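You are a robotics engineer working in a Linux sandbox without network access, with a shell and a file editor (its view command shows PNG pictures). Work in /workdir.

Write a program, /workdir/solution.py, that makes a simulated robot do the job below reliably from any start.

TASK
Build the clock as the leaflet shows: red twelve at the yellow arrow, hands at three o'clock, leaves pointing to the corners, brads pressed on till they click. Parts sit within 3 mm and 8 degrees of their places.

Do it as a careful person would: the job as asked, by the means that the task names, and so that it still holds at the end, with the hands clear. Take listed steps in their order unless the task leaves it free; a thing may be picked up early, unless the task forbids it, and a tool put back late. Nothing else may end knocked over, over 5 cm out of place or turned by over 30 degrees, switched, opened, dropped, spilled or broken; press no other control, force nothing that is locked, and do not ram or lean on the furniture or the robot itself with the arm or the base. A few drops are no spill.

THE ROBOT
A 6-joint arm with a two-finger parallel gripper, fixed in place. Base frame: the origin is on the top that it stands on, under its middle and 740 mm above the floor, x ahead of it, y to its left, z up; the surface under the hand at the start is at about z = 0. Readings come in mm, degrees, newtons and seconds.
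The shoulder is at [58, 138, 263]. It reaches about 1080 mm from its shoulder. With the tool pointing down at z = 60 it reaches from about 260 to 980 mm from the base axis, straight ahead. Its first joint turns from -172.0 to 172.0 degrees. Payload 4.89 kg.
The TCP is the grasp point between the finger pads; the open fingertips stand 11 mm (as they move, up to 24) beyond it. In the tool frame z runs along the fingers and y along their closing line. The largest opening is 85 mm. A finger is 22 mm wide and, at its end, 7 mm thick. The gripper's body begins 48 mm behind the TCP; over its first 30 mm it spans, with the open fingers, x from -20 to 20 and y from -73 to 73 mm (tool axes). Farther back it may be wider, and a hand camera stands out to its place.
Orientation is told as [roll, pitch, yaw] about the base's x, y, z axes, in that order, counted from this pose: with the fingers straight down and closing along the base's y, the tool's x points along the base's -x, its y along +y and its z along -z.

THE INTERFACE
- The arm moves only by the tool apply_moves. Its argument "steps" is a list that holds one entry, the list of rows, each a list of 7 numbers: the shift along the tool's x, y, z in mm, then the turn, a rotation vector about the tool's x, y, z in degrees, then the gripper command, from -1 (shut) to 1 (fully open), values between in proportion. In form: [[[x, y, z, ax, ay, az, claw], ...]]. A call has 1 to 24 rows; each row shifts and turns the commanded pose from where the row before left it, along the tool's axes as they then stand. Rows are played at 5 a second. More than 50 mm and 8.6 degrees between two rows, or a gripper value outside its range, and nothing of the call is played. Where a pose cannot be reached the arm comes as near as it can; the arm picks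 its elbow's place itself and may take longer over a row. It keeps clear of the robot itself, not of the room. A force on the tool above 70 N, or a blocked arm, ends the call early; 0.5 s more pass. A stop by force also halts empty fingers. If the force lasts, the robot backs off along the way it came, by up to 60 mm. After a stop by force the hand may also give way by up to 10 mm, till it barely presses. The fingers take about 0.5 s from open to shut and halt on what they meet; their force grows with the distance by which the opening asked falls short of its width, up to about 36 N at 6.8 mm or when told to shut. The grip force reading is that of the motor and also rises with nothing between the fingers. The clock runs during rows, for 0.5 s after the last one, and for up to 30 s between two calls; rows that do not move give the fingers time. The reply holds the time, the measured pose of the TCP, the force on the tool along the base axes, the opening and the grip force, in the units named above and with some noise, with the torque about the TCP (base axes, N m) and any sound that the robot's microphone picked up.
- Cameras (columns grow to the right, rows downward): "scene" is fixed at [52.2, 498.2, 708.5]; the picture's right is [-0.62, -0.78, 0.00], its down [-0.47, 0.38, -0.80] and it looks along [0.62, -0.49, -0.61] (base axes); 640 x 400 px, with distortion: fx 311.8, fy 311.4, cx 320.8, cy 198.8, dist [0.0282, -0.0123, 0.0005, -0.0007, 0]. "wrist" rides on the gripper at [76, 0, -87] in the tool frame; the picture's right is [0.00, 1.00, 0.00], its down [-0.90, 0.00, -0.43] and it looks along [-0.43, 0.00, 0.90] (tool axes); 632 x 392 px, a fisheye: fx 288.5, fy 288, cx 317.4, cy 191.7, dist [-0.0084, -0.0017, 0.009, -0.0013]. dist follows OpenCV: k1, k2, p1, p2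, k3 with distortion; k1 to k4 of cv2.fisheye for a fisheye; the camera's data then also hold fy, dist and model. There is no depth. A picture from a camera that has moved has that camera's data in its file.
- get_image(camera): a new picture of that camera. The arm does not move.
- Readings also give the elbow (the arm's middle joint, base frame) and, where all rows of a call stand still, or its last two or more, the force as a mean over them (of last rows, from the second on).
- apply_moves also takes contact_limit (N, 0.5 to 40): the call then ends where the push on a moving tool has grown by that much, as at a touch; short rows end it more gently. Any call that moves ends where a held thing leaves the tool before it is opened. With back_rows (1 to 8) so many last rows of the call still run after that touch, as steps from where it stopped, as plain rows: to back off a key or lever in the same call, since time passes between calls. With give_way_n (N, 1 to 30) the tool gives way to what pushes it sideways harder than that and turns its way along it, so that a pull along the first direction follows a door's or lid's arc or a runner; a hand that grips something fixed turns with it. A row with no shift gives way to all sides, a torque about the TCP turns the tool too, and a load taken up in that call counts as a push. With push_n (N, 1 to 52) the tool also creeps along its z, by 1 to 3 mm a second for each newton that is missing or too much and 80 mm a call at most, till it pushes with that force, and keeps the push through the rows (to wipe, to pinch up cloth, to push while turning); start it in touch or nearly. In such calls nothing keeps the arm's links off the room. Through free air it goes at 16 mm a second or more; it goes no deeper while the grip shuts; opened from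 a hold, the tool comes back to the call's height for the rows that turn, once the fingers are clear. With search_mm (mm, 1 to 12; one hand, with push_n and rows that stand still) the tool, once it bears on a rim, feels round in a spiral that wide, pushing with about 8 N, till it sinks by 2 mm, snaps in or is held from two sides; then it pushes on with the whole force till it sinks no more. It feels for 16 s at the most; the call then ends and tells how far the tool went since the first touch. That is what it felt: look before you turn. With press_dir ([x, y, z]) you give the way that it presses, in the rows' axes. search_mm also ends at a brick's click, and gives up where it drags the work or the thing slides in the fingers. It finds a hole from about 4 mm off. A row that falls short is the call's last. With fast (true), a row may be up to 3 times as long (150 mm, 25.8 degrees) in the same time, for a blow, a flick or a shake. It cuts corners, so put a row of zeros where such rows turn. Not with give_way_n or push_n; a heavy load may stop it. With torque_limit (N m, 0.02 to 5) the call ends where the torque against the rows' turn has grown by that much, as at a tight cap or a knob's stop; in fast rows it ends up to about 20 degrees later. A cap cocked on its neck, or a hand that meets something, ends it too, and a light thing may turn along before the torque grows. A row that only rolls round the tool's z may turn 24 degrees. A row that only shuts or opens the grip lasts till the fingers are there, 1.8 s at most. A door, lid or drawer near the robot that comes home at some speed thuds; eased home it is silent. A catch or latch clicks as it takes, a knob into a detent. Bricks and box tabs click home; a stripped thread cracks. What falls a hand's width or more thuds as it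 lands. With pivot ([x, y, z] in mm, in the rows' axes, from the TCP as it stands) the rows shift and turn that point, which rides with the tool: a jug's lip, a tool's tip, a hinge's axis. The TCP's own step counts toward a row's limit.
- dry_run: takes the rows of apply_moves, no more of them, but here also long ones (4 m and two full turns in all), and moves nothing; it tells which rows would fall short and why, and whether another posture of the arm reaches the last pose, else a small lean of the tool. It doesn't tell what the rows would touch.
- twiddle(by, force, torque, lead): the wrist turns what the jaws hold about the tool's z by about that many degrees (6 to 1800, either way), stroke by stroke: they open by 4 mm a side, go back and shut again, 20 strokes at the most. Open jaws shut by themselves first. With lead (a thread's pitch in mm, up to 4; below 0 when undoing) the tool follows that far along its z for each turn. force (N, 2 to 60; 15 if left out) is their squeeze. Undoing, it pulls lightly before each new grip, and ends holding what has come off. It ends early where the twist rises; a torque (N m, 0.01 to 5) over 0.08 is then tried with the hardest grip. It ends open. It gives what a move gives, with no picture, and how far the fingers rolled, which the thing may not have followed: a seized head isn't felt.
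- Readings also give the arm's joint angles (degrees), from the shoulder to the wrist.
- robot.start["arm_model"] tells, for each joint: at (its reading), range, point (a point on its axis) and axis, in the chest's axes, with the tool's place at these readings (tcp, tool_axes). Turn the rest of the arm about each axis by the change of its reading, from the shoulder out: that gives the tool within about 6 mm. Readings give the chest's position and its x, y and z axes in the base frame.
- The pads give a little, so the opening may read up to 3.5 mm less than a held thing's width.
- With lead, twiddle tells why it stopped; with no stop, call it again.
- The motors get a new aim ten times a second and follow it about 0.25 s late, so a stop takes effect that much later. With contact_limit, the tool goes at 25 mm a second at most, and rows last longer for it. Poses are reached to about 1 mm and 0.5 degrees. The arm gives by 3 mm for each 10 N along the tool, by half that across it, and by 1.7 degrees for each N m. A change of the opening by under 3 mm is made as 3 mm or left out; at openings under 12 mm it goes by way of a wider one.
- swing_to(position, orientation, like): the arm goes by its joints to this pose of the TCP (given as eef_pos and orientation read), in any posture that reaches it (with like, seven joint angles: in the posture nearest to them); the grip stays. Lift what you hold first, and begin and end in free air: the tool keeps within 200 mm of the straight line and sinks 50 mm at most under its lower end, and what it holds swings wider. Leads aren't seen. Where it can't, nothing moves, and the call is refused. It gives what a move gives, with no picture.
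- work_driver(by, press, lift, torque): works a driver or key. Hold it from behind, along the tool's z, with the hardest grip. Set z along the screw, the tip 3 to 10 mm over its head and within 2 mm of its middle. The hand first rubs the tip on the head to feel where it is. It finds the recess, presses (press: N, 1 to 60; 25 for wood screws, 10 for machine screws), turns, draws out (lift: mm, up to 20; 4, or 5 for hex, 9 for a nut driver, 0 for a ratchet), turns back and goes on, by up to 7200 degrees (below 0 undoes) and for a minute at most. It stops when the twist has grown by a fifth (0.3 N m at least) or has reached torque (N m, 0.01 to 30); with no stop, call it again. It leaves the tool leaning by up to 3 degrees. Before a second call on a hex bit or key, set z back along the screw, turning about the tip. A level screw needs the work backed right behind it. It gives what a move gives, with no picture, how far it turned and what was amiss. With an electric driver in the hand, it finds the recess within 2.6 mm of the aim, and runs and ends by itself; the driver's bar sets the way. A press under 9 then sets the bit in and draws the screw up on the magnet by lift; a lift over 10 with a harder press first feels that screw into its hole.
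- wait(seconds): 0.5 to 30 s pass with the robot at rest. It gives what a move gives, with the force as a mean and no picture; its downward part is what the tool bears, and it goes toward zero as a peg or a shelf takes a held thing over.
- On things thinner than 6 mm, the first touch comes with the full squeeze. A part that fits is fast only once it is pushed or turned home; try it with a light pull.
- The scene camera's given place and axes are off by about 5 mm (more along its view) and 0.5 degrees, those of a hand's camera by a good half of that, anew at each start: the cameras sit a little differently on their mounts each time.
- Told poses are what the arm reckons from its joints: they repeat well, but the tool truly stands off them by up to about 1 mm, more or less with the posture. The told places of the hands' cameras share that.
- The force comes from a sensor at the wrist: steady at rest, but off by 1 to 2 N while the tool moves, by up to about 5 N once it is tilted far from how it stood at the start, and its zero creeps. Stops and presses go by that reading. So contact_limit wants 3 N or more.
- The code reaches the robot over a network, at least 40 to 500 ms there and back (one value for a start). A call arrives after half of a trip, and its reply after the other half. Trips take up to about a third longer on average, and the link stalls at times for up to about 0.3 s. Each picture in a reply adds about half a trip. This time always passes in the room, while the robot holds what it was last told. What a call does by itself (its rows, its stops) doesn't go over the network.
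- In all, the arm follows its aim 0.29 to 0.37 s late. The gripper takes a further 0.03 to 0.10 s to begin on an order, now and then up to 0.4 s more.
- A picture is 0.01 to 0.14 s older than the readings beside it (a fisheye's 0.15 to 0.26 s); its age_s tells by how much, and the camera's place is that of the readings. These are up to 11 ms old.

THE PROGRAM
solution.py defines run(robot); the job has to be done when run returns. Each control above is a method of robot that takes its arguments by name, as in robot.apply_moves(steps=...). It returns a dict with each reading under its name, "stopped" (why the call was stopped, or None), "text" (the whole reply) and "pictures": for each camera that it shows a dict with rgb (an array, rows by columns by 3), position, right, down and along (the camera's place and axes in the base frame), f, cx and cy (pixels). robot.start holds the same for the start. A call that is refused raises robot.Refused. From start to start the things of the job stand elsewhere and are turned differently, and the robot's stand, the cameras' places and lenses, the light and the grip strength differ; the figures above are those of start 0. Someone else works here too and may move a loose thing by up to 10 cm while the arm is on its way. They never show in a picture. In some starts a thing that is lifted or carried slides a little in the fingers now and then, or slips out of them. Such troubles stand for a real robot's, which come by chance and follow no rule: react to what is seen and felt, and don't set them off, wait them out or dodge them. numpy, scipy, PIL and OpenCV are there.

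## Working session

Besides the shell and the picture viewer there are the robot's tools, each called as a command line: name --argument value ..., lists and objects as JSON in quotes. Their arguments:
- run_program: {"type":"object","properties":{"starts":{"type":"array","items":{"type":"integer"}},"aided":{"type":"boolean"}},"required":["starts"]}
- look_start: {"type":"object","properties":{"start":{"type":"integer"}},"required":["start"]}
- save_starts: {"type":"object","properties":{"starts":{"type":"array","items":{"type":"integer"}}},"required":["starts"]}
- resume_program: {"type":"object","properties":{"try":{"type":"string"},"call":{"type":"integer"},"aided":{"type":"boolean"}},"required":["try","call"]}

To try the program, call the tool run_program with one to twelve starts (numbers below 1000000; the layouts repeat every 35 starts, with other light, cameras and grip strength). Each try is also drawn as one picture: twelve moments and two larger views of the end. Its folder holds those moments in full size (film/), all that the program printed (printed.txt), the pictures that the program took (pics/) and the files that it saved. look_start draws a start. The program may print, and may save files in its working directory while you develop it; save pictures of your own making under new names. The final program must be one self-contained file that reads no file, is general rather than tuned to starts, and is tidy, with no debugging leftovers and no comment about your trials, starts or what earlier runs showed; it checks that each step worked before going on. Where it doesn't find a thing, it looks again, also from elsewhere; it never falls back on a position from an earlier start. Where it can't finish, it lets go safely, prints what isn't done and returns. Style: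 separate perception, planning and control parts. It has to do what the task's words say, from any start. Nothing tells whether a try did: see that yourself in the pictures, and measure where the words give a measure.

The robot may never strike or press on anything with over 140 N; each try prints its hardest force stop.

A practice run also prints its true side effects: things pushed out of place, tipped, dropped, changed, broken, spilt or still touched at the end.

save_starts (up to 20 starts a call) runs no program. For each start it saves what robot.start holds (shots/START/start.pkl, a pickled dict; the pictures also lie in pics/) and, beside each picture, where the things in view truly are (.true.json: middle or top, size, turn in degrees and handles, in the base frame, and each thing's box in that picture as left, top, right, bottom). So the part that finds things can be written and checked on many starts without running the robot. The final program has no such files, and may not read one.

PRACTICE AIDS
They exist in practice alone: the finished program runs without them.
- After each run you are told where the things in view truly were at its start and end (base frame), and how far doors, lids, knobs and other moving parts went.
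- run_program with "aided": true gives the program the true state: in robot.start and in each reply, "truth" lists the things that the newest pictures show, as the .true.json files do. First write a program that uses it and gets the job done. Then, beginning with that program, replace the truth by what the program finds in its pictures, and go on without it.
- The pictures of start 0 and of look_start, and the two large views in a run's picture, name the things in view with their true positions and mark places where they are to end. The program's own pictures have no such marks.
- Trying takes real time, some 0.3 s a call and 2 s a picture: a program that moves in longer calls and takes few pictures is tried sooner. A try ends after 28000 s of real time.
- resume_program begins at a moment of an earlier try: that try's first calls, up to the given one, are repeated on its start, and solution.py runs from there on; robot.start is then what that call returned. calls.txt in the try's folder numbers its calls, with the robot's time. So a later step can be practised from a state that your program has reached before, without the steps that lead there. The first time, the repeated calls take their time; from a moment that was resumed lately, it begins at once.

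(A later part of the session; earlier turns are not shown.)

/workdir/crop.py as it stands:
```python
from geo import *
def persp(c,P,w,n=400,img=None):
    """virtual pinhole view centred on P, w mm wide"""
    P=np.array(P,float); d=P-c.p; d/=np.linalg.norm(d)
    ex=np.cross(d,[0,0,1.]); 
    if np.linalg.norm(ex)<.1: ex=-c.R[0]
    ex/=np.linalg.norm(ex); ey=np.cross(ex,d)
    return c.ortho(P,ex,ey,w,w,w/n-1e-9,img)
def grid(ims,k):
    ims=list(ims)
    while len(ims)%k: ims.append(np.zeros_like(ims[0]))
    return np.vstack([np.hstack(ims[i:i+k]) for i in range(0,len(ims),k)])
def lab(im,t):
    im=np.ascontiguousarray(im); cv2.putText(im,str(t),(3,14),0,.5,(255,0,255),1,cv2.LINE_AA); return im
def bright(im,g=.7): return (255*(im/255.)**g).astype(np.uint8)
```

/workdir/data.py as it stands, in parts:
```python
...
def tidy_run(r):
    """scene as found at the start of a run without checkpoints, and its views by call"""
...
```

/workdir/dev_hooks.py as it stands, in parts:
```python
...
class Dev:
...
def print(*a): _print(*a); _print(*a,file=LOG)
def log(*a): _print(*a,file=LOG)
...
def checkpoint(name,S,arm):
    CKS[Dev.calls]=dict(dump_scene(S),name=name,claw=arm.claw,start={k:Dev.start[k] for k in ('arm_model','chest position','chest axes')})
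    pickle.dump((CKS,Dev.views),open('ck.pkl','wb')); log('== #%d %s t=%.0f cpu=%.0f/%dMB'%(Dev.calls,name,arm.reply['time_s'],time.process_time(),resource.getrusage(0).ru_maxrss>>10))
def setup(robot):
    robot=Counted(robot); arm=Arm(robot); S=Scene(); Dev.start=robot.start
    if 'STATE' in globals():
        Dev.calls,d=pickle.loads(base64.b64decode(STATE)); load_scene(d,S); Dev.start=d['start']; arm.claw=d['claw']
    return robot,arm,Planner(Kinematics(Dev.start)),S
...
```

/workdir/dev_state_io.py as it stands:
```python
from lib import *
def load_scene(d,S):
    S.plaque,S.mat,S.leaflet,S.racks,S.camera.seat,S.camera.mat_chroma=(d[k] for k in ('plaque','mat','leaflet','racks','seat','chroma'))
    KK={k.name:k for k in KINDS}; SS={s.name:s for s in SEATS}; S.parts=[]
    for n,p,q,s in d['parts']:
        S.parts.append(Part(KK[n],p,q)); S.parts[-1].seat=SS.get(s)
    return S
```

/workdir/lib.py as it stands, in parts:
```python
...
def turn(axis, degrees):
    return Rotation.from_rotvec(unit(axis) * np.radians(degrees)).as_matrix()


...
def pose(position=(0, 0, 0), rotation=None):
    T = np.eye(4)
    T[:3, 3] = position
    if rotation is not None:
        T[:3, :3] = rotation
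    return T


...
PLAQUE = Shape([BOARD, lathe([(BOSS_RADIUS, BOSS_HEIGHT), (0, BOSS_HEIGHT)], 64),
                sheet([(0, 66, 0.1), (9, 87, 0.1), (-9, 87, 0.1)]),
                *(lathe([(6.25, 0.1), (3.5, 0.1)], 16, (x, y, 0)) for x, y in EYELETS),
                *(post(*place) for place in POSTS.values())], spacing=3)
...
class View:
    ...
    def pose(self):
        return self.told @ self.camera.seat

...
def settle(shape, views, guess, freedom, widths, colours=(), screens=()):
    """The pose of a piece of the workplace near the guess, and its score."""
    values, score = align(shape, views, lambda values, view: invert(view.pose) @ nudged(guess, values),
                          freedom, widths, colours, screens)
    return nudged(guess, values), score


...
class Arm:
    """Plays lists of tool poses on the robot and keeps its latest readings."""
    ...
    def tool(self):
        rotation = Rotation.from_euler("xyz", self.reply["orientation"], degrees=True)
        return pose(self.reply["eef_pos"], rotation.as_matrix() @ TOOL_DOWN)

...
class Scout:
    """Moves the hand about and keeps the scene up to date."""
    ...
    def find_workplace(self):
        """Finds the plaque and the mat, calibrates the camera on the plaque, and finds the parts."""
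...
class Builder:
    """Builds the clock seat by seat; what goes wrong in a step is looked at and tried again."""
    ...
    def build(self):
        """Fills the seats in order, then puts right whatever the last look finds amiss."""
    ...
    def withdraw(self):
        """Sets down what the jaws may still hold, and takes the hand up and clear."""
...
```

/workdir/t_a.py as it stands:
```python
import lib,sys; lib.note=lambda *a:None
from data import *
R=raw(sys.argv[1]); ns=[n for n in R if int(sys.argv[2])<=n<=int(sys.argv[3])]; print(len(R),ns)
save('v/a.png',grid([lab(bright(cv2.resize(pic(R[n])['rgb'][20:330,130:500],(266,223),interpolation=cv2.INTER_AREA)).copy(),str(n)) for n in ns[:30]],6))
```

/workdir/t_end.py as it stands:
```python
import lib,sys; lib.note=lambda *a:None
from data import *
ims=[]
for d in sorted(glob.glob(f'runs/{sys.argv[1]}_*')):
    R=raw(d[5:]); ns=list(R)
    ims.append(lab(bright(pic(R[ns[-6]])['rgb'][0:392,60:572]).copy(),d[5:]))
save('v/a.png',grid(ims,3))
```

run_program --starts '[413,414,415,416,417,418]'

```text
start 413: the program ran to its end; ended at 1307 s after 888 calls; force stops 0; side effects: none; picture: runs/064_start413/film.png
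truly, at the start (base frame, mm): clock plaque middle [442.0, 53.0, 35.0], turned -135.0 degrees; cream dial ring middle [283.0, -120.0, 12.0], turned -95.0 degrees; short hour hand middle [565.0, 218.0, 13.0], turned -45.0 degrees; long minute hand middle [631.0, 285.0, 12.0], turned -45.0 degrees; gold gear middle [682.0, 95.0, 14.0], turned -135.0 degrees; teal gear middle [618.0, 171.0, 14.0], turned -129.0 degrees; orange gear middle [841.0, 181.0, 14.0], turned -163.0 degrees; wooden bobbin middle [815.0, 109.0, 7.0], turned 154.0 degrees; white gear middle [752.0, 95.0, 14.0], turned -44.0 degrees; wooden bobbin middle [804.0, 267.0, 15.0], turned 57.0 degrees; red cast flower middle [422.0, -292.0, 16.0], turned 178.0 degrees; yellow cast flower middle [231.0, -386.0, 16.0], turned -153.0 degrees; red cast flower middle [359.0, -327.0, 16.0], turned 119.0 degrees; blue cast flower middle [471.0, -145.0, 19.0], turned -60.0 degrees; green leaf sprig middle [173.0, -193.0, 26.0], turned 135.0 degrees; green leaf sprig middle [212.0, -268.0, 15.0], turned 96.0 degrees
truly, at the end (base frame, mm): clock plaque middle [431.0, 103.0, 35.0], turned -134.0 degrees; cream dial ring middle [431.0, 103.0, 32.0], turned -135.0 degrees; short hour hand middle [421.0, 94.0, 43.0], turned 134.0 degrees; long minute hand middle [447.0, 88.0, 51.0], turned -133.0 degrees; gold gear middle [536.0, 137.0, 34.0], turned -134.0 degrees; teal gear middle [454.0, 212.0, 34.0], turned -113.0 degrees; orange gear middle [490.0, 169.0, 47.0], turned -161.0 degrees; wooden bobbin middle [490.0, 168.0, 35.0], turned 168.0 degrees; white gear middle [518.0, 95.0, 47.0], turned -14.0 degrees; wooden bobbin middle [518.0, 95.0, 35.0], turned 40.0 degrees; red cast flower middle [340.0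, 107.0, 30.0], turned 148.0 degrees; yellow cast flower middle [344.0, 51.0, 30.0], turned -80.0 degrees; red cast flower middle [383.0, 14.0, 30.0], turned 114.0 degrees; blue cast flower middle [439.0, 13.0, 30.0], turned 169.0 degrees; green leaf sprig middle [409.0, -40.0, 28.0], turned 180.0 degrees; green leaf sprig middle [289.0, 77.0, 28.0], turned 92.0 degrees
lower leaves: the part has slipped out of the fingers
The clock is built.

start 414: the program ran to its end; ended at 1429 s after 985 calls; force stops 1, the hardest at 83 N; side effects: none; picture: runs/064_start414/film.png
truly, at the start (base frame, mm): clock plaque middle [400.0, 57.0, 35.0], turned -43.0 degrees; cream dial ring middle [283.0, -120.0, 12.0], turned -95.0 degrees; short hour hand middle [565.0, 218.0, 13.0], turned -45.0 degrees; long minute hand middle [631.0, 285.0, 12.0], turned -45.0 degrees; gold gear middle [635.0, 165.0, 14.0], turned -35.0 degrees; teal gear middle [567.0, 103.0, 14.0], turned -50.0 degrees; orange gear middle [850.0, 225.0, 14.0], turned 129.0 degrees; wooden bobbin middle [690.0, 308.0, 15.0], turned -88.0 degrees; white gear middle [718.0, 137.0, 14.0], turned -101.0 degrees; wooden bobbin middle [825.0, 289.0, 7.0], turned 139.0 degrees; red cast flower middle [385.0, -216.0, 28.0], turned -135.0 degrees; yellow cast flower middle [329.0, -354.0, 16.0], turned 27.0 degrees; red cast flower middle [387.0, -330.0, 16.0], turned 64.0 degrees; blue cast flower middle [435.0, -166.0, 28.0], turned -135.0 degrees; green leaf sprig middle [173.0, -193.0, 26.0], turned 135.0 degrees; green leaf sprig middle [218.0, -270.0, 13.0], turned 58.0 degrees
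truly, at the end (base frame, mm): clock plaque middle [400.0, 57.0, 35.0], turned -43.0 degrees; cream dial ring middle [400.0, 58.0, 32.0], turned -43.0 degrees; short hour hand middle [410.0, 48.0, 43.0], turned -131.0 degrees; long minute hand middle [416.0, 73.0, 51.0], turned -44.0 degrees; gold gear middle [364.0, 160.0, 34.0], turned -29.0 degrees; teal gear middle [290.0, 78.0, 34.0], turned -63.0 degrees; orange gear middle [333.0, 114.0, 47.0], turned 131.0 degrees; wooden bobbin middle [405.0, 145.0, 34.0], turned -113.0 degrees; white gear middle [406.0, 144.0, 47.0], turned -100.0 degrees; wooden bobbin middle [332.0, 114.0, 34.0], turned 100.0 degrees; red cast flower middle [491.0, 11.0, 30.0], turned -87.0 degrees; yellow cast flower middle [454.0, -29.0, 30.0], turned 76.0 degrees; red cast flower middle [399.0, -33.0, 30.0], turned -44.0 degrees; blue cast flower middle [490.0, 67.0, 30.0], turned -102.0 degrees; green leaf sprig middle [544.0, 38.0, 28.0], turned -89.0 degrees; green leaf sprig middle [429.0, -84.0, 28.0], turned -176.0 degrees
bobbin for the orange gear: the part does not seem to lie as it did
bobbin for the orange gear: the part does not seem to lie as it did
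lower leaves: the jaws did not close on the part as planned
lower leaves: the jaws did not close on the part as planned
lower leaves: the jaws did not close on the part as planned
lower leaves: the jaws did not close on the part as planned
lower leaves: the jaws did not close on the part as planned
lower leaves: the part did not go into its seat
The clock is built.

start 415: the program ran to its end; ended at 1009 s after 738 calls; force stops 0; side effects: none; picture: runs/064_start415/film.png
truly, at the start (base frame, mm): clock plaque middle [477.0, 88.0, 35.0], turned -135.0 degrees; cream dial ring middle [318.0, -85.0, 12.0], turned -95.0 degrees; short hour hand middle [600.0, 253.0, 13.0], turned -45.0 degrees; long minute hand middle [667.0, 320.0, 12.0], turned -45.0 degrees; gold gear middle [718.0, 131.0, 14.0], turned -135.0 degrees; teal gear middle [654.0, 194.0, 14.0], turned -135.0 degrees; orange gear middle [822.0, 156.0, 14.0], turned 162.0 degrees; wooden bobbin middle [725.0, 310.0, 15.0], turned 120.0 degrees; white gear middle [786.0, 365.0, 14.0], turned -61.0 degrees; wooden bobbin middle [781.0, 275.0, 15.0], turned 176.0 degrees; red cast flower middle [293.0, -308.0, 24.0], turned -3.0 degrees; yellow cast flower middle [383.0, -305.0, 16.0], turned -145.0 degrees; red cast flower middle [346.0, -368.0, 16.0], turned -22.0 degrees; blue cast flower middle [470.0, -131.0, 28.0], turned -135.0 degrees; green leaf sprig middle [209.0, -158.0, 26.0], turned 135.0 degrees; green leaf sprig middle [212.0, -271.0, 12.0], turned 17.0 degrees
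truly, at the end (base frame, mm): clock plaque middle [477.0, 88.0, 35.0], turned -135.0 degrees; cream dial ring middle [477.0, 88.0, 32.0], turned -136.0 degrees; short hour hand middle [467.0, 79.0, 43.0], turned 134.0 degrees; long minute hand middle [494.0, 72.0, 51.0], turned -134.0 degrees; gold gear middle [583.0, 120.0, 34.0], turned -135.0 degrees; teal gear middle [503.0, 196.0, 34.0], turned -120.0 degrees; orange gear middle [538.0, 152.0, 47.0], turned 160.0 degrees; wooden bobbin middle [537.0, 153.0, 35.0], turned 111.0 degrees; white gear middle [565.0, 78.0, 47.0], turned -75.0 degrees; wooden bobbin middle [565.0, 79.0, 35.0], turned 160.0 degrees; red cast flower middle [428.0, 0.0, 30.0], turned 103.0 degrees; yellow cast flower middle [390.0, 38.0, 30.0], turned -129.0 degrees; red cast flower middle [387.0, 94.0, 30.0], turned 22.0 degrees; blue cast flower middle [484.0, -2.0, 30.0], turned -150.0 degrees; green leaf sprig middle [453.0, -54.0, 28.0], turned 178.0 degrees; green leaf sprig middle [335.0, 64.0, 28.0], turned 92.0 degrees
The clock is built.

start 416: the program ran to its end; ended at 1037 s after 742 calls; force stops 0; side effects: none; picture: runs/064_start416/film.png
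truly, at the start (base frame, mm): clock plaque middle [450.0, -275.0, 35.0], turned 180.0 degrees; cream dial ring middle [215.0, -285.0, 12.0], turned -140.0 degrees; short hour hand middle [654.0, -245.0, 13.0], turned -90.0 degrees; long minute hand middle [748.0, -245.0, 12.0], turned -90.0 degrees; gold gear middle [668.0, -398.0, 14.0], turned -76.0 degrees; teal gear middle [674.0, -297.0, 14.0], turned -53.0 degrees; orange gear middle [827.0, -430.0, 14.0], turned -143.0 degrees; wooden bobbin middle [758.0, -506.0, 7.0], turned -10.0 degrees; white gear middle [758.0, -300.0, 14.0], turned 105.0 degrees; wooden bobbin middle [851.0, -274.0, 15.0], turned -64.0 degrees; red cast flower middle [60.0, -485.0, 16.0], turned -82.0 degrees; yellow cast flower middle [135.0, -482.0, 16.0], turned 104.0 degrees; red cast flower middle [190.0, -530.0, 16.0], turned 106.0 degrees; blue cast flower middle [290.0, -425.0, 28.0], turned 180.0 degrees; green leaf sprig middle [78.0, -329.0, 21.0], turned -83.0 degrees; silver brad middle [570.0, -425.0, 14.0], turned 180.0 degrees
truly, at the end (base frame, mm): clock plaque middle [450.0, -275.0, 35.0], turned 180.0 degrees; cream dial ring middle [450.0, -275.0, 32.0], turned -180.0 degrees; short hour hand middle [437.0, -275.0, 43.0], turned 91.0 degrees; long minute hand middle [450.0, -298.0, 51.0], turned -180.0 degrees; gold gear middle [547.0, -327.0, 34.0], turned -74.0 degrees; teal gear middle [546.0, -217.0, 34.0], turned -68.0 degrees; orange gear middle [538.0, -272.0, 47.0], turned -143.0 degrees; wooden bobbin middle [538.0, -272.0, 35.0], turned -23.0 degrees; white gear middle [505.0, -344.0, 47.0], turned 90.0 degrees; wooden bobbin middle [505.0, -344.0, 35.0], turned -63.0 degrees; red cast flower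 middle [352.0, -303.0, 30.0], turned -21.0 degrees; yellow cast flower middle [353.0, -248.0, 30.0], turned 134.0 degrees; red cast flower middle [391.0, -209.0, 30.0], turned -168.0 degrees; blue cast flower middle [390.0, -344.0, 30.0], turned 165.0 degrees; green leaf sprig middle [333.0, -192.0, 28.0], turned 48.0 degrees; silver brad middle [547.0, -327.0, 47.0], turned -180.0 degrees
dial ring: the part does not seem to lie as it did
The clock is built.

start 417: the program ran to its end; ended at 1060 s after 677 calls; force stops 0; side effects: none; picture: runs/064_start417/film.png
truly, at the start (base frame, mm): clock plaque middle [444.0, 63.0, 35.0], turned -134.0 degrees; cream dial ring middle [287.0, -112.0, 12.0], turned -94.0 degrees; short hour hand middle [564.0, 230.0, 13.0], turned -44.0 degrees; long minute hand middle [631.0, 298.0, 12.0], turned -44.0 degrees; gold gear middle [684.0, 109.0, 14.0], turned -134.0 degrees; teal gear middle [619.0, 172.0, 14.0], turned -134.0 degrees; orange gear middle [757.0, 235.0, 14.0], turned 172.0 degrees; wooden bobbin middle [825.0, 292.0, 7.0], turned 139.0 degrees; white gear middle [665.0, 287.0, 14.0], turned -150.0 degrees; red cast flower middle [351.0, -355.0, 16.0], turned -110.0 degrees; yellow cast flower middle [256.0, -306.0, 24.0], turned 33.0 degrees; red cast flower middle [404.0, -283.0, 16.0], turned -80.0 degrees; blue cast flower middle [460.0, -109.0, 24.0], turned 59.0 degrees; green leaf sprig middle [178.0, -186.0, 26.0], turned 136.0 degrees; green leaf sprig middle [228.0, -235.0, 26.0], turned 136.0 degrees; silver brad middle [580.0, 146.0, 14.0], turned 69.0 degrees
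truly, at the end (base frame, mm): clock plaque middle [444.0, 63.0, 35.0], turned -134.0 degrees; cream dial ring middle [444.0, 63.0, 32.0], turned -135.0 degrees; short hour hand middle [434.0, 53.0, 43.0], turned 135.0 degrees; long minute hand middle [460.0, 47.0, 51.0], turned -134.0 degrees; gold gear middle [550.0, 96.0, 34.0], turned -130.0 degrees; teal gear middle [470.0, 171.0, 34.0], turned -134.0 degrees; orange gear middle [504.0, 128.0, 47.0], turned 158.0 degrees; wooden bobbin middle [531.0, 54.0, 35.0], turned 128.0 degrees; white gear middle [532.0, 54.0, 47.0], turned -174.0 degrees; wooden bobbin middle [503.0, 128.0, 35.0], turned -112.0 degrees; red cast flower middle [396.0, -27.0, 30.0], turned -96.0 degrees; yellow cast flower middle [357.0, 12.0, 30.0], turned -11.0 degrees; red cast flower middle [355.0, 67.0, 30.0], turned -95.0 degrees; blue cast flower middle [451.0, -27.0, 30.0], turned 60.0 degrees; green leaf sprig middle [301.0, 38.0, 28.0], turned 92.0 degrees; green leaf sprig middle [421.0, -80.0, 28.0], turned 178.0 degrees
bobbin for the white gear: the part does not seem to lie as it did
The clock is built.

start 418: the program ran to its end; ended at 848 s after 676 calls; force stops 0; side effects: none; picture: runs/064_start418/film.png
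truly, at the start (base frame, mm): clock plaque middle [442.0, 53.0, 35.0], turned -135.0 degrees; cream dial ring middle [283.0, -120.0, 12.0], turned -95.0 degrees; short hour hand middle [565.0, 218.0, 13.0], turned -45.0 degrees; long minute hand middle [632.0, 285.0, 12.0], turned -45.0 degrees; gold gear middle [649.0, 99.0, 14.0], turned 111.0 degrees; teal gear middle [583.0, 179.0, 14.0], turned -128.0 degrees; orange gear middle [779.0, 167.0, 14.0], turned 158.0 degrees; wooden bobbin middle [702.0, 264.0, 15.0], turned 123.0 degrees; white gear middle [646.0, 243.0, 14.0], turned 6.0 degrees; wooden bobbin middle [889.0, 168.0, 7.0], turned -48.0 degrees; red cast flower middle [339.0, -325.0, 24.0], turned -92.0 degrees; yellow cast flower middle [240.0, -335.0, 24.0], turned 155.0 degrees; red cast flower middle [410.0, -270.0, 16.0], turned -146.0 degrees; blue cast flower middle [435.0, -166.0, 28.0], turned -135.0 degrees; green leaf sprig middle [173.0, -193.0, 26.0], turned 135.0 degrees; green leaf sprig middle [223.0, -243.0, 26.0], turned 135.0 degrees
truly, at the end (base frame, mm): clock plaque middle [442.0, 53.0, 35.0], turned -135.0 degrees; cream dial ring middle [443.0, 53.0, 32.0], turned -135.0 degrees; short hour hand middle [432.0, 43.0, 43.0], turned 133.0 degrees; long minute hand middle [459.0, 36.0, 51.0], turned -135.0 degrees; gold gear middle [548.0, 84.0, 34.0], turned 112.0 degrees; teal gear middle [468.0, 162.0, 34.0], turned -127.0 degrees; orange gear middle [502.0, 117.0, 47.0], turned 158.0 degrees; wooden bobbin middle [529.0, 43.0, 35.0], turned 96.0 degrees; white gear middle [529.0, 43.0, 47.0], turned -25.0 degrees; wooden bobbin middle [502.0, 117.0, 35.0], turned -50.0 degrees; red cast flower middle [393.0, -35.0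, 30.0], turned -93.0 degrees; yellow cast flower middle [354.0, 2.0, 30.0], turned 168.0 degrees; red cast flower middle [353.0, 59.0, 30.0], turned -162.0 degrees; blue cast flower middle [448.0, -38.0, 30.0], turned -135.0 degrees; green leaf sprig middle [417.0, -90.0, 28.0], turned 176.0 degrees; green leaf sprig middle [300.0, 30.0, 28.0], turned 92.0 degrees
The clock is built.
```

```bash
cd /workdir; grep -v "apply_moves$\|dry_run$\|get_image$" runs/064_start414/calls.txt | head; cat runs/064_start414/printed.txt | head -20; ls runs/064_start414/film; python3 t_end.py 064; cat dev_run.py mk.py
```

```text
bobbin for the orange gear: the part does not seem to lie as it did
bobbin for the orange gear: the part does not seem to lie as it did
lower leaves: the jaws did not close on the part as planned
lower leaves: the jaws did not close on the part as planned
lower leaves: the jaws did not close on the part as planned
lower leaves: the jaws did not close on the part as planned
lower leaves: the jaws did not close on the part as planned
lower leaves: the part did not go into its seat
The clock is built.
00_0s.png
01_39s.png
02_84s.png
03_154s.png
04_216s.png
05_344s.png
06_494s.png
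07_754s.png
08_885s.png
09_1038s.png
10_1277s.png
11_1429s.png
_fill,_audit=Builder.fill,Builder.audit
def fill(self,seat):
    self.arm.play(self.arm.still(1)); checkpoint(seat.name,self.scene,self.arm); return _fill(self,seat)
def audit(self):
    self.arm.play(self.arm.still(1)); checkpoint('audit',self.scene,self.arm); r=_audit(self)
    if r: print('audit',[p.seat.name for p in r])
    return r
Builder.fill,Builder.audit=fill,audit
def run(robot):
    robot,arm,P,S=setup(robot); scout=Scout(arm,P,S); B=Builder(scout)
    try:
        if S.plaque is None: scout.find_workplace()
        B.build(); print('BUILT')
    except Trouble as t: print('FAILED',t)
    finally:
        arm.play(arm.still(1)); checkpoint('end',S,arm)
    B.withdraw()
# mk.py dev_file [run checkpoint [call]]
import sys,subprocess,pickle,base64
files=['dev_hooks.py']
if len(sys.argv)>2:
    C,_=pickle.load(open(f'runs/{sys.argv[2]}/ck.pkl','rb')); n=int(sys.argv[3])
    open('dev_state.py','w').write('STATE=%r\n'%base64.b64encode(pickle.dumps((int(sys.argv[-1]),C[n]))).decode()); files.append('dev_state.py')
subprocess.run(['./build.sh',*files,sys.argv[1]])
```

View /workdir/v/a.png

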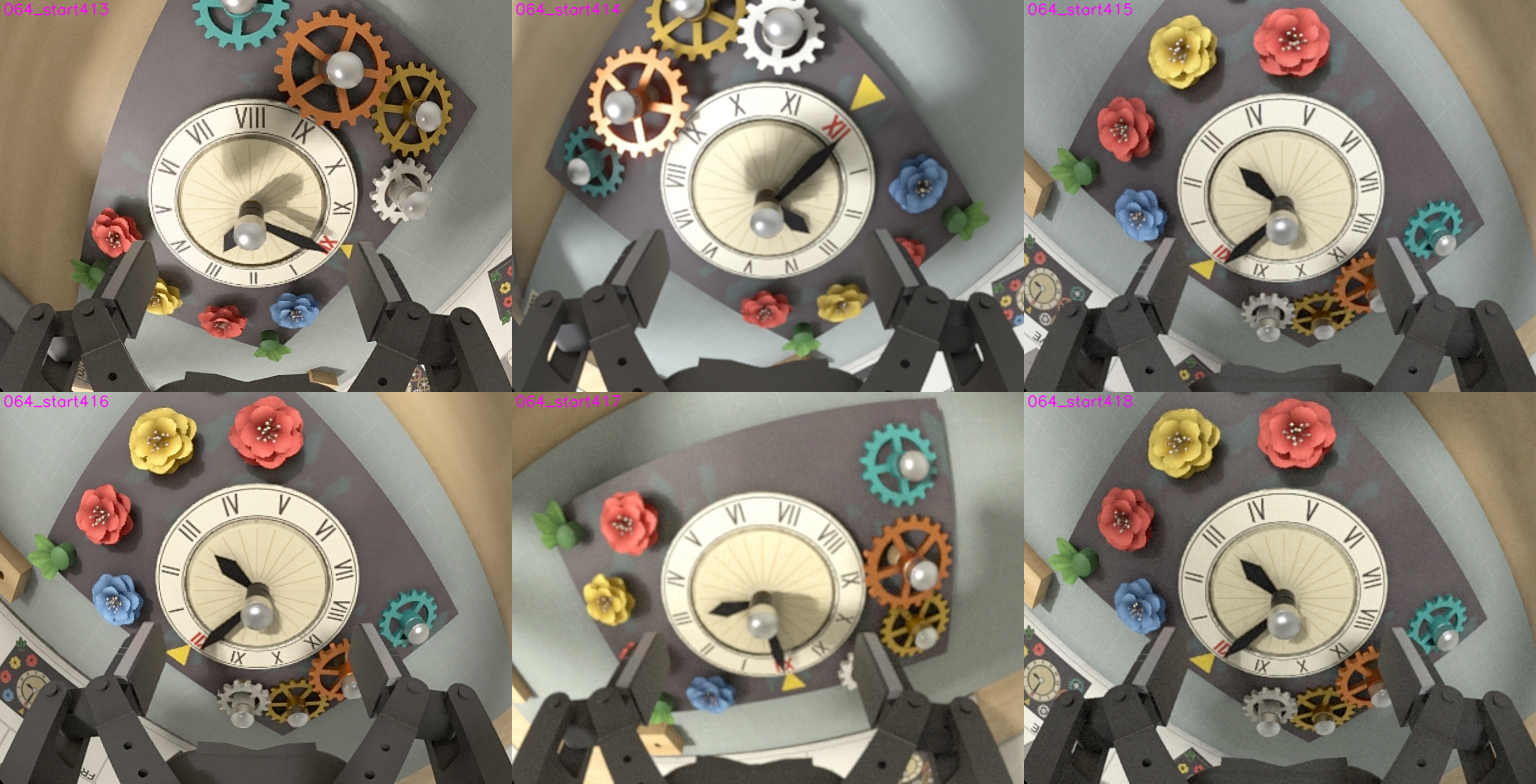

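View /workdir/runs/064_start414/film.png

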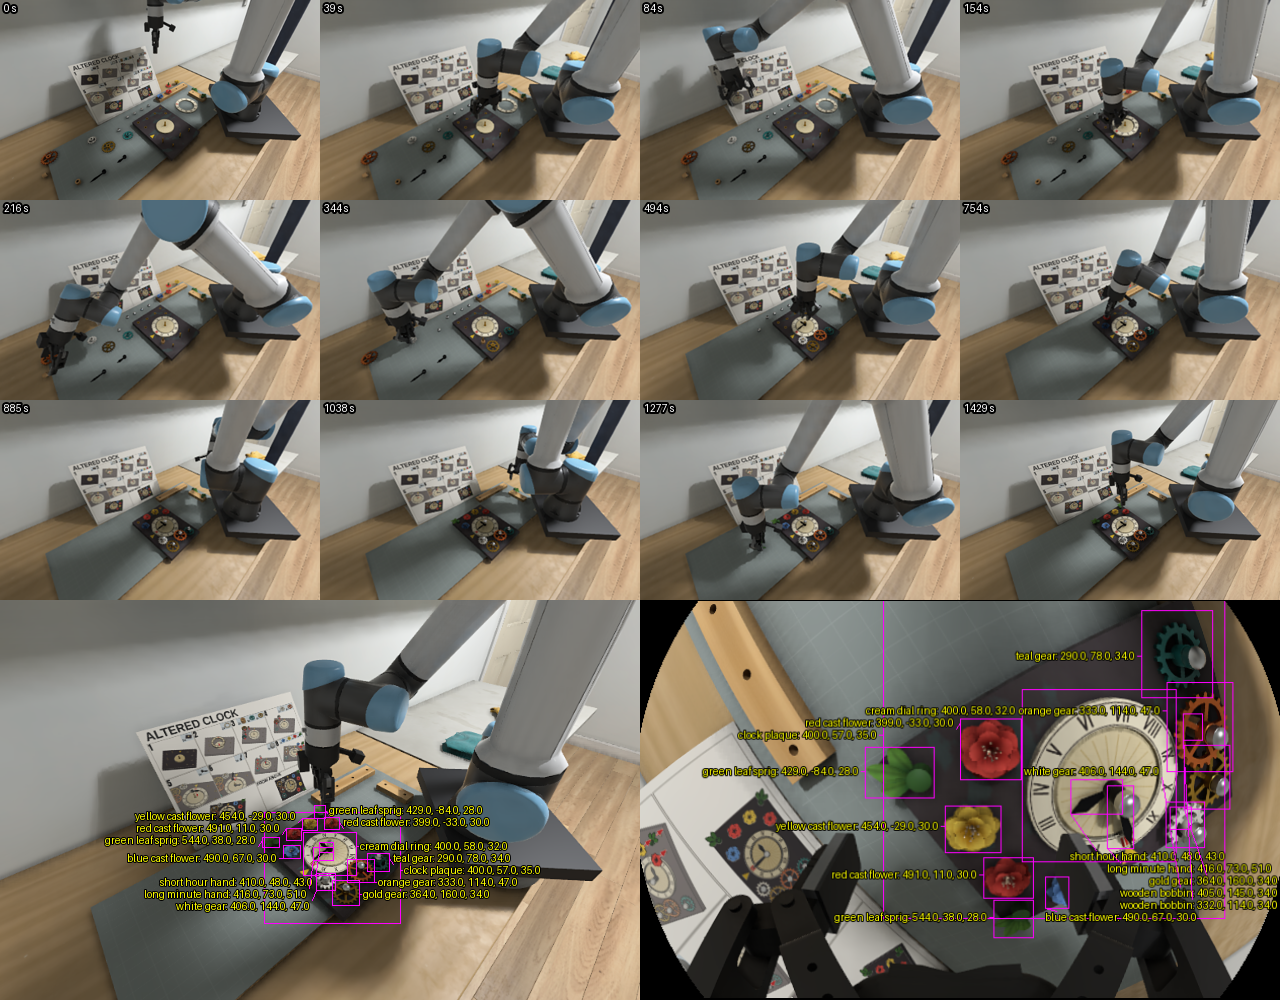

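```bash
cd /workdir && awk '$2>860 && $2<1300 && $4=="get_image"{printf "%s:%d ",$1,$2}' runs/064_start414/calls.txt; echo; a=$(awk '$2>870{print $1; exit}' runs/064_start414/calls.txt); python3 t_a.py 064_start414 $a 985 >/dev/null; cat dev_hooks.py | head -70
```

```text
637:870 642:878 646:886 655:899 663:915 666:917 671:925 675:930 678:935 687:945 693:956 697:962 700:967 713:994 716:999 731:1032 735:1042 747:1057 754:1068 757:1073 766:1085 773:1095 776:1100 785:1112 792:1122 795:1127 805:1145 812:1155 815:1160 824:1172 831:1182 834:1188 844:1206 847:1212 860:1238 863:1243 871:1257 887:1284 890:1289 898:1299 
import pickle, base64, time, resource
np.set_printoptions(suppress=True, linewidth=170, precision=2)
class Dev:
    calls=0; views=[]; start=None; verbose=False; truth=None
LOG=open('log.txt','w',buffering=1)
_print=print
def print(*a): _print(*a); _print(*a,file=LOG)
def log(*a): _print(*a,file=LOG)
def note(*a): log('   ',Dev.calls,*[round(float(x),2) if isinstance(x,(float,np.floating)) else tuple(round(float(y),2) if isinstance(y,(float,np.floating)) else y for y in x) if isinstance(x,tuple) else {k:v for k,v in x.items() if k not in BORING} if isinstance(x,dict) else x for x in a])
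BORING=('stopped','text','time_s','eef_pos','orientation','force','ft_torque','opening','finger_force','joint angles','elbow','chest position','chest axes','pictures','truth','mean force','stops so far',"joints allow a turn about the tool's z of")
class Counted:
    def __init__(self, robot):
        self._r=robot; self.start=robot.start; self.Refused=robot.Refused
    def __getattr__(self, name):
        f=getattr(self._r,name)
        def call(**k):
            Dev.calls+=1; r=f(**k)
            if r.get('truth'): Dev.truth=r['truth']['things'] if isinstance(r['truth'],dict) else r['truth']
            if name=='dry_run':
                if 'would fall short' in r: log('   #%d dry'%Dev.calls,r['would fall short'][:110])
            elif name!='get_image':
                extra={a:str(b)[:150] for a,b in r.items() if a not in BORING and 'as much as was asked' not in str(b)}
                if Dev.verbose or extra:
                    log('   #%d'%Dev.calls,{a:b for a,b in k.items() if a not in('steps','press_dir')} or '',r['eef_pos'],'F',r['force'],'op',r['opening'],r['finger_force'],extra or r['stopped'] or '')
            return r
        return call
_picture=Arm.picture
def picture(self,camera):
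    v=_picture(self,camera); Dev.views.append((Dev.calls,v.tool,v.opening)); v.number=Dev.calls; return v
Arm.picture=picture
def dump_scene(S):
    return dict(plaque=S.plaque,mat=S.mat,leaflet=S.leaflet,racks=S.racks,seat=S.camera.seat,chroma=S.camera.mat_chroma,
        parts=[(p.kind.name,p.pose,p.quality,p.seat and p.seat.name) for p in S.parts])
def load_scene(d,S):
    S.plaque,S.mat,S.leaflet,S.racks,S.camera.seat,S.camera.mat_chroma=(d[k] for k in ('plaque','mat','leaflet','racks','seat','chroma'))
    KK={k.name:k for k in KINDS}; SS={s.name:s for s in SEATS}; S.parts=[]
    for n,p,q,s in d['parts']:
        S.parts.append(Part(KK[n],p,q)); S.parts[-1].seat=SS.get(s)
    return S
CKS={}
def checkpoint(name,S,arm):
    CKS[Dev.calls]=dict(dump_scene(S),name=name,claw=arm.claw,start={k:Dev.start[k] for k in ('arm_model','chest position','chest axes')})
    pickle.dump((CKS,Dev.views),open('ck.pkl','wb')); log('== #%d %s t=%.0f cpu=%.0f/%dMB'%(Dev.calls,name,arm.reply['time_s'],time.process_time(),resource.getrusage(0).ru_maxrss>>10))
def setup(robot):
    robot=Counted(robot); arm=Arm(robot); S=Scene(); Dev.start=robot.start
    if 'STATE' in globals():
        Dev.calls,d=pickle.loads(base64.b64decode(STATE)); load_scene(d,S); Dev.start=d['start']; arm.claw=d['claw']
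    return robot,arm,Planner(Kinematics(Dev.start)),S
TN={'dial ring':'cream','hour hand':'short','minute hand':'long','bobbin':'wooden','brad':'silver','leaf sprig':'green'}
def truth(kind,placed,tool=None):
    if not Dev.truth: return ''
    w=kind.name.split(); c=apply(placed,(kind.corners.min(0)+kind.corners.max(0))/2)
    T=[t for t in Dev.truth if t['name'].split()[0]==TN.get(kind.name,w[0])]
    if not T: return 'T:none'
    t=min(T,key=lambda t:np.linalg.norm(t['centre']-c)); d=t['centre']-c
    if tool is not None: d=d@tool[:3,:3]
    return 'T:%s yaw%+.1f tilt %d/%.0f'%(d.round(1),0 if kind.is_round and kind is not RING else wrap(t['yaw']-heading(placed[:3,0])),t['tilt'],angle(placed[:3,2],Z))
```

View /workdir/v/a.png

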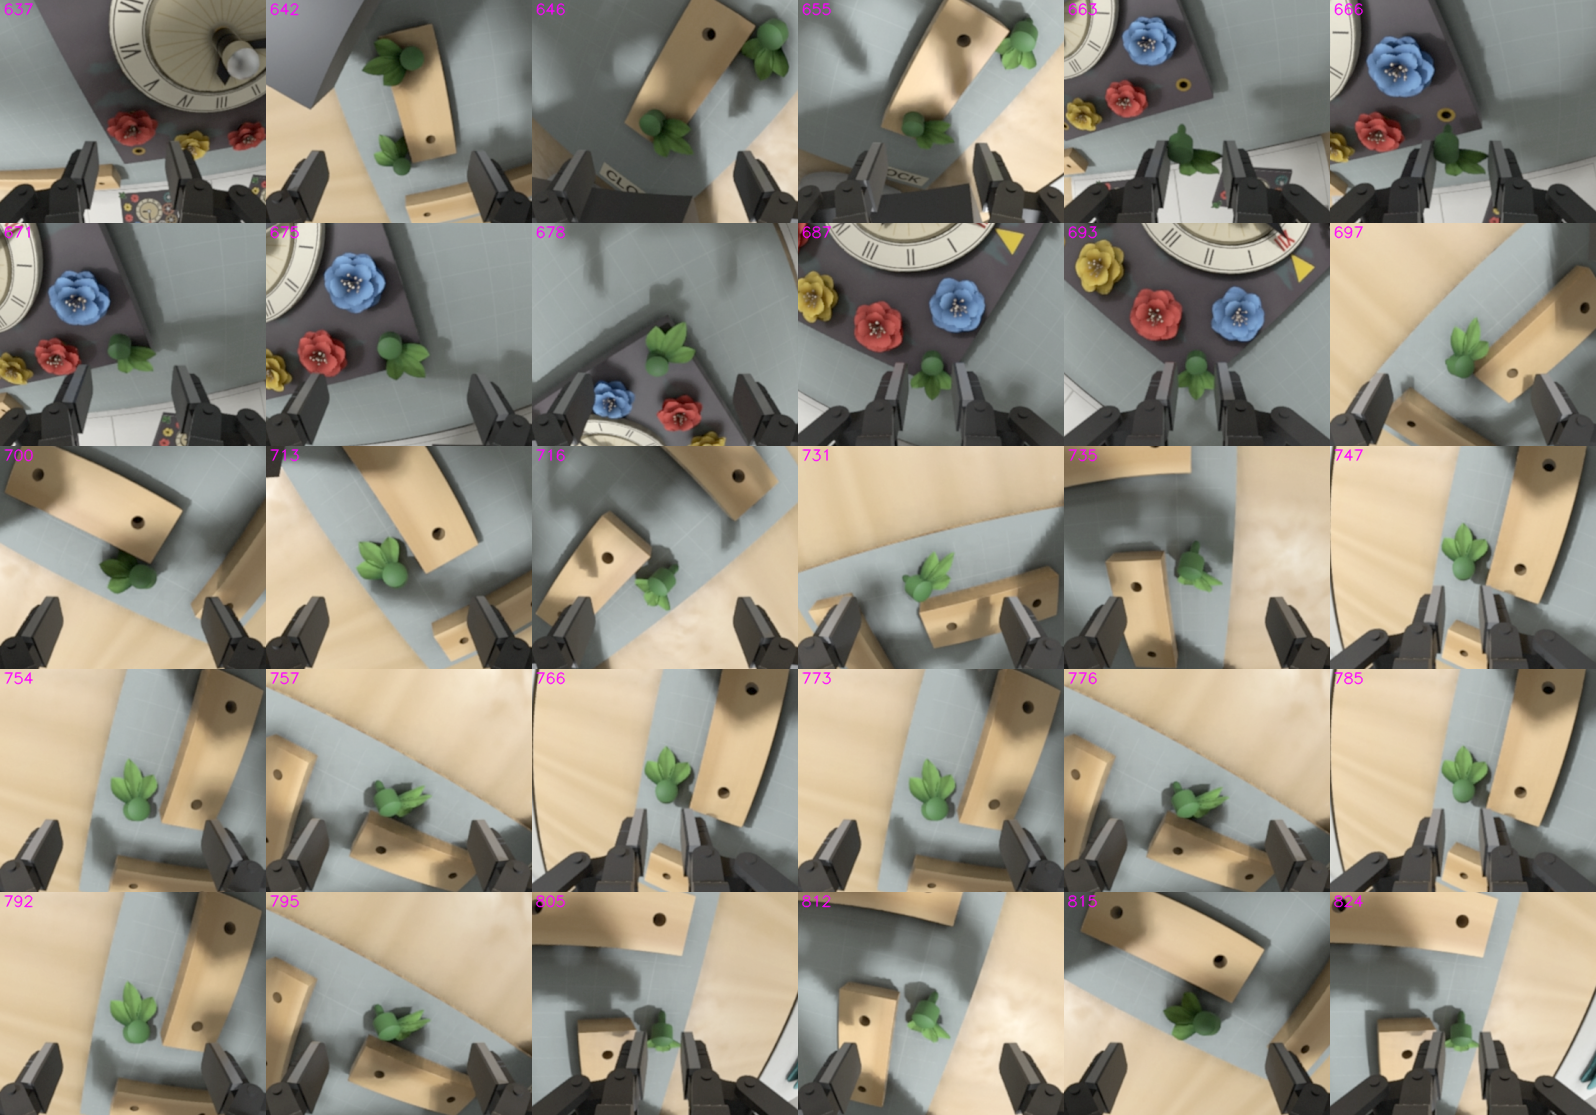

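```bash
cd /workdir && cp solution.py solution_v40.txt && cat > dev_same.py <<'E'
_fill,_audit,_play=Builder.fill,Builder.audit,Arm.play
def fill(self,seat):
    checkpoint(seat.name,self.scene,self.arm); return _fill(self,seat)
def audit(self):
    checkpoint('audit',self.scene,self.arm); r=_audit(self)
    if r: print('audit',[p.seat.name for p in r])
    return r
def play(self,rows,**o):
    import traceback
    before=self.tool; r=_play(self,rows,**o)
    if (self.reply['stopped'] and 'contact_limit' not in o) or (np.linalg.norm(self.force)>14 and 'push_n' not in o):
        log('HARD',Dev.calls,before[:3,3],self.tool[:3,3],self.reply['orientation'],self.force,self.reply['stopped'],[f.name for f in traceback.extract_stack()[-6:-1]])
    return r
Builder.fill,Builder.audit,Arm.play=fill,audit,play
def run(robot):
    robot,arm,P,S=setup(robot); scout=Scout(arm,P,S); B=Builder(scout)
    try:
        if S.plaque is None: scout.find_workplace()
        B.build(); print('BUILT')
    except Trouble as t: print('FAILED',t)
    finally:
        checkpoint('end',S,arm)
    B.withdraw()
E
python3 mk.py dev_same.py; python3 -c "compile(open('solution.py').read(),'s','exec')"; cat > t_b.py <<'E'
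import lib; lib.note=lambda *a:None
from data import *
S,V=tidy_run('064_start413'); A=pose((442,53,28),turn(Z,-135)); B=pose((431,103,28),turn(Z,-134))
last=None
for n in V.numbers[:70]:
    a,b=[settle(PLAQUE,[V[n]],T,[2,2,0,0,0,.5],(4,2,1,.5))[1] for T in (A,B)]
    if max(a,b)>.4: print(n,'old' if a>b else 'new',V[n].tool[:3,3].round())
    if b>.4 and b>a: break
E
OMP_NUM_THREADS=1 python3 t_b.py
```

```text
cal False
4 old [423. 209. 335.]
7 old [475. -74. 335.]
10 old [ 331. -322.  334.]
13 new [443.  51. 117.]
```

run_program --starts '[414,419,420,421]'

```text
start 414: the program ran to its end; ended at 1160 s after 823 calls; force stops 0; side effects: none; picture: runs/065_start414/film.png
truly, at the start (base frame, mm): clock plaque middle [400.0, 57.0, 35.0], turned -43.0 degrees; cream dial ring middle [283.0, -120.0, 12.0], turned -95.0 degrees; short hour hand middle [565.0, 218.0, 13.0], turned -45.0 degrees; long minute hand middle [631.0, 285.0, 12.0], turned -45.0 degrees; gold gear middle [635.0, 165.0, 14.0], turned -35.0 degrees; teal gear middle [567.0, 103.0, 14.0], turned -50.0 degrees; orange gear middle [850.0, 225.0, 14.0], turned 129.0 degrees; wooden bobbin middle [690.0, 308.0, 15.0], turned -88.0 degrees; white gear middle [718.0, 137.0, 14.0], turned -101.0 degrees; wooden bobbin middle [825.0, 289.0, 7.0], turned 139.0 degrees; red cast flower middle [385.0, -216.0, 28.0], turned -135.0 degrees; yellow cast flower middle [329.0, -354.0, 16.0], turned 27.0 degrees; red cast flower middle [387.0, -330.0, 16.0], turned 64.0 degrees; blue cast flower middle [435.0, -166.0, 28.0], turned -135.0 degrees; green leaf sprig middle [173.0, -193.0, 26.0], turned 135.0 degrees; green leaf sprig middle [218.0, -270.0, 13.0], turned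 58.0 degrees
truly, at the end (base frame, mm): clock plaque middle [400.0, 57.0, 35.0], turned -43.0 degrees; cream dial ring middle [401.0, 57.0, 32.0], turned -43.0 degrees; short hour hand middle [409.0, 48.0, 43.0], turned -131.0 degrees; long minute hand middle [416.0, 73.0, 51.0], turned -44.0 degrees; gold gear middle [364.0, 160.0, 34.0], turned -32.0 degrees; teal gear middle [290.0, 78.0, 34.0], turned 162.0 degrees; orange gear middle [333.0, 114.0, 47.0], turned 131.0 degrees; wooden bobbin middle [406.0, 144.0, 34.0], turned -104.0 degrees; white gear middle [406.0, 144.0, 47.0], turned -121.0 degrees; wooden bobbin middle [333.0, 114.0, 34.0], turned 97.0 degrees; red cast flower middle [491.0, 11.0, 30.0], turned -88.0 degrees; yellow cast flower middle [454.0, -30.0, 30.0], turned 75.0 degrees; red cast flower middle [398.0, -33.0, 30.0], turned 172.0 degrees; blue cast flower middle [490.0, 66.0, 30.0], turned -101.0 degrees; green leaf sprig middle [544.0, 37.0, 28.0], turned -89.0 degrees; green leaf sprig middle [429.0, -84.0, 28.0], turned -177.0 degrees
bobbin for the orange gear: the part does not seem to lie as it did
white gear: the part has slipped out of the fingers
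BUILT

start 419: the program ran to its end; ended at 1187 s after 803 calls; force stops 0; side effects: none; picture: runs/065_start419/film.png
truly, at the start (base frame, mm): clock plaque middle [450.0, -275.0, 35.0], turned -180.0 degrees; cream dial ring middle [215.0, -285.0, 12.0], turned -140.0 degrees; short hour hand middle [654.0, -245.0, 12.0], turned -90.0 degrees; long minute hand middle [748.0, -245.0, 12.0], turned -90.0 degrees; gold gear middle [650.0, -415.0, 14.0], turned 180.0 degrees; teal gear middle [661.0, -272.0, 15.0], turned 96.0 degrees; orange gear middle [766.0, -457.0, 14.0], turned -24.0 degrees; wooden bobbin middle [684.0, -464.0, 15.0], turned -67.0 degrees; white gear middle [884.0, -410.0, 11.0], turned 140.0 degrees; wooden bobbin middle [830.0, -461.0, 15.0], turned -40.0 degrees; red cast flower middle [130.0, -490.0, 13.0], turned 58.0 degrees; yellow cast flower middle [80.0, -425.0, 28.0], turned -180.0 degrees; red cast flower middle [182.0, -479.0, 16.0], turned 75.0 degrees; blue cast flower middle [290.0, -425.0, 28.0], turned -180.0 degrees; green leaf sprig middle [7.0, -359.0, 14.0], turned -93.0 degrees; silver brad middle [622.0, -340.0, 14.0], turned 68.0 degrees
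truly, at the end (base frame, mm): clock plaque middle [450.0, -275.0, 35.0], turned 180.0 degrees; cream dial ring middle [450.0, -276.0, 32.0], turned 179.0 degrees; short hour hand middle [437.0, -275.0, 43.0], turned 89.0 degrees; long minute hand middle [450.0, -298.0, 51.0], turned 180.0 degrees; gold gear middle [547.0, -328.0, 34.0], turned -173.0 degrees; teal gear middle [545.0, -217.0, 34.0], turned 79.0 degrees; orange gear middle [539.0, -272.0, 47.0], turned -23.0 degrees; wooden bobbin middle [538.0, -272.0, 35.0], turned -9.0 degrees; white gear middle [505.0, -344.0, 47.0], turned 96.0 degrees; wooden bobbin middle [506.0, -344.0, 35.0], turned -37.0 degrees; red cast flower middle [390.0, -208.0, 30.0], turned 90.0 degrees; yellow cast flower middle [353.0, -250.0, 30.0], turned -120.0 degrees; red cast flower middle [353.0, -303.0, 30.0], turned 105.0 degrees; blue cast flower middle [391.0, -343.0, 30.0], turned 166.0 degrees; green leaf sprig middle [332.0, -358.0, 28.0], turned 133.0 degrees; green leaf sprig middle [333.0, -190.0, 28.0], turned 48.0 degrees
gold gear: the part has slipped out of the fingers
lower red flower: the part does not seem to lie as it did
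BUILT

start 420: the program ran to its end; ended at 1269 s after 892 calls; force stops 0; side effects: none; picture: runs/065_start420/film.png
truly, at the start (base frame, mm): clock plaque middle [477.0, 88.0, 35.0], turned -135.0 degrees; cream dial ring middle [318.0, -85.0, 12.0], turned -95.0 degrees; short hour hand middle [600.0, 253.0, 13.0], turned -45.0 degrees; long minute hand middle [667.0, 320.0, 12.0], turned -45.0 degrees; gold gear middle [718.0, 131.0, 14.0], turned -135.0 degrees; teal gear middle [654.0, 194.0, 14.0], turned -135.0 degrees; orange gear middle [935.0, 229.0, 10.0], turned -53.0 degrees; wooden bobbin middle [822.0, 324.0, 15.0], turned -94.0 degrees; white gear middle [788.0, 125.0, 14.0], turned -36.0 degrees; wooden bobbin middle [779.0, 258.0, 15.0], turned -85.0 degrees; red cast flower middle [421.0, -180.0, 28.0], turned -135.0 degrees; yellow cast flower middle [326.0, -356.0, 16.0], turned -49.0 degrees; red cast flower middle [457.0, -240.0, 16.0], turned -135.0 degrees; blue cast flower middle [497.0, -111.0, 18.0], turned -89.0 degrees; green leaf sprig middle [236.0, 85.0, 12.0], turned -71.0 degrees; green leaf sprig middle [422.0, -306.0, 14.0], turned 5.0 degrees
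truly, at the end (base frame, mm): clock plaque middle [478.0, 88.0, 35.0], turned -135.0 degrees; cream dial ring middle [477.0, 89.0, 32.0], turned -135.0 degrees; short hour hand middle [468.0, 79.0, 43.0], turned 133.0 degrees; long minute hand middle [494.0, 72.0, 51.0], turned -135.0 degrees; gold gear middle [583.0, 120.0, 34.0], turned -134.0 degrees; teal gear middle [504.0, 196.0, 34.0], turned -120.0 degrees; orange gear middle [537.0, 153.0, 47.0], turned -22.0 degrees; wooden bobbin middle [538.0, 153.0, 35.0], turned -112.0 degrees; white gear middle [565.0, 78.0, 47.0], turned 15.0 degrees; wooden bobbin middle [565.0, 79.0, 35.0], turned -89.0 degrees; red cast flower middle [428.0, 0.0, 30.0], turned -106.0 degrees; yellow cast flower middle [390.0, 37.0, 30.0], turned -20.0 degrees; red cast flower middle [388.0, 93.0, 30.0], turned -165.0 degrees; blue cast flower middle [483.0, -2.0, 30.0], turned -130.0 degrees; green leaf sprig middle [336.0, 65.0, 28.0], turned 92.0 degrees; green leaf sprig middle [454.0, -55.0, 28.0], turned 178.0 degrees
teal gear: the part has slipped out of the fingers
lower leaves: the part is not in its seat
lower leaves: the part did not go into its seat
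BUILT

start 421: the program ran to its end; ended at 1338 s after 770 calls; force stops 0; side effects: none; picture: runs/065_start421/film.png
truly, at the start (base frame, mm): clock plaque middle [442.0, 53.0, 35.0], turned -135.0 degrees; cream dial ring middle [283.0, -120.0, 12.0], turned -95.0 degrees; short hour hand middle [565.0, 218.0, 13.0], turned -45.0 degrees; long minute hand middle [631.0, 285.0, 12.0], turned -45.0 degrees; gold gear middle [680.0, 97.0, 14.0], turned -37.0 degrees; teal gear middle [618.0, 190.0, 14.0], turned 21.0 degrees; orange gear middle [820.0, 286.0, 12.0], turned 50.0 degrees; wooden bobbin middle [692.0, 199.0, 15.0], turned 73.0 degrees; white gear middle [894.0, 204.0, 10.0], turned 61.0 degrees; wooden bobbin middle [745.0, 211.0, 15.0], turned -124.0 degrees; red cast flower middle [392.0, -312.0, 16.0], turned 77.0 degrees; yellow cast flower middle [351.0, -364.0, 16.0], turned -29.0 degrees; red cast flower middle [336.0, -265.0, 28.0], turned -135.0 degrees; blue cast flower middle [435.0, -166.0, 28.0], turned -135.0 degrees; green leaf sprig middle [173.0, -193.0, 26.0], turned 135.0 degrees; green leaf sprig middle [160.0, -299.0, 14.0], turned -65.0 degrees
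truly, at the end (base frame, mm): clock plaque middle [443.0, 53.0, 35.0], turned -135.0 degrees; cream dial ring middle [443.0, 53.0, 32.0], turned -135.0 degrees; short hour hand middle [433.0, 44.0, 43.0], turned 135.0 degrees; long minute hand middle [459.0, 37.0, 51.0], turned -135.0 degrees; gold gear middle [548.0, 85.0, 34.0], turned -37.0 degrees; teal gear middle [469.0, 161.0, 34.0], turned 23.0 degrees; orange gear middle [503.0, 117.0, 47.0], turned 5.0 degrees; wooden bobbin middle [530.0, 43.0, 35.0], turned 53.0 degrees; white gear middle [530.0, 44.0, 47.0], turned 61.0 degrees; wooden bobbin middle [502.0, 117.0, 35.0], turned -122.0 degrees; red cast flower middle [352.0, 58.0, 30.0], turned 61.0 degrees; yellow cast flower middle [355.0, 2.0, 30.0], turned -31.0 degrees; red cast flower middle [393.0, -36.0, 30.0], turned -134.0 degrees; blue cast flower middle [449.0, -38.0, 30.0], turned -133.0 degrees; green leaf sprig middle [419.0, -90.0, 28.0], turned 176.0 degrees; green leaf sprig middle [300.0, 30.0, 28.0], turned 92.0 degrees
BUILT
```

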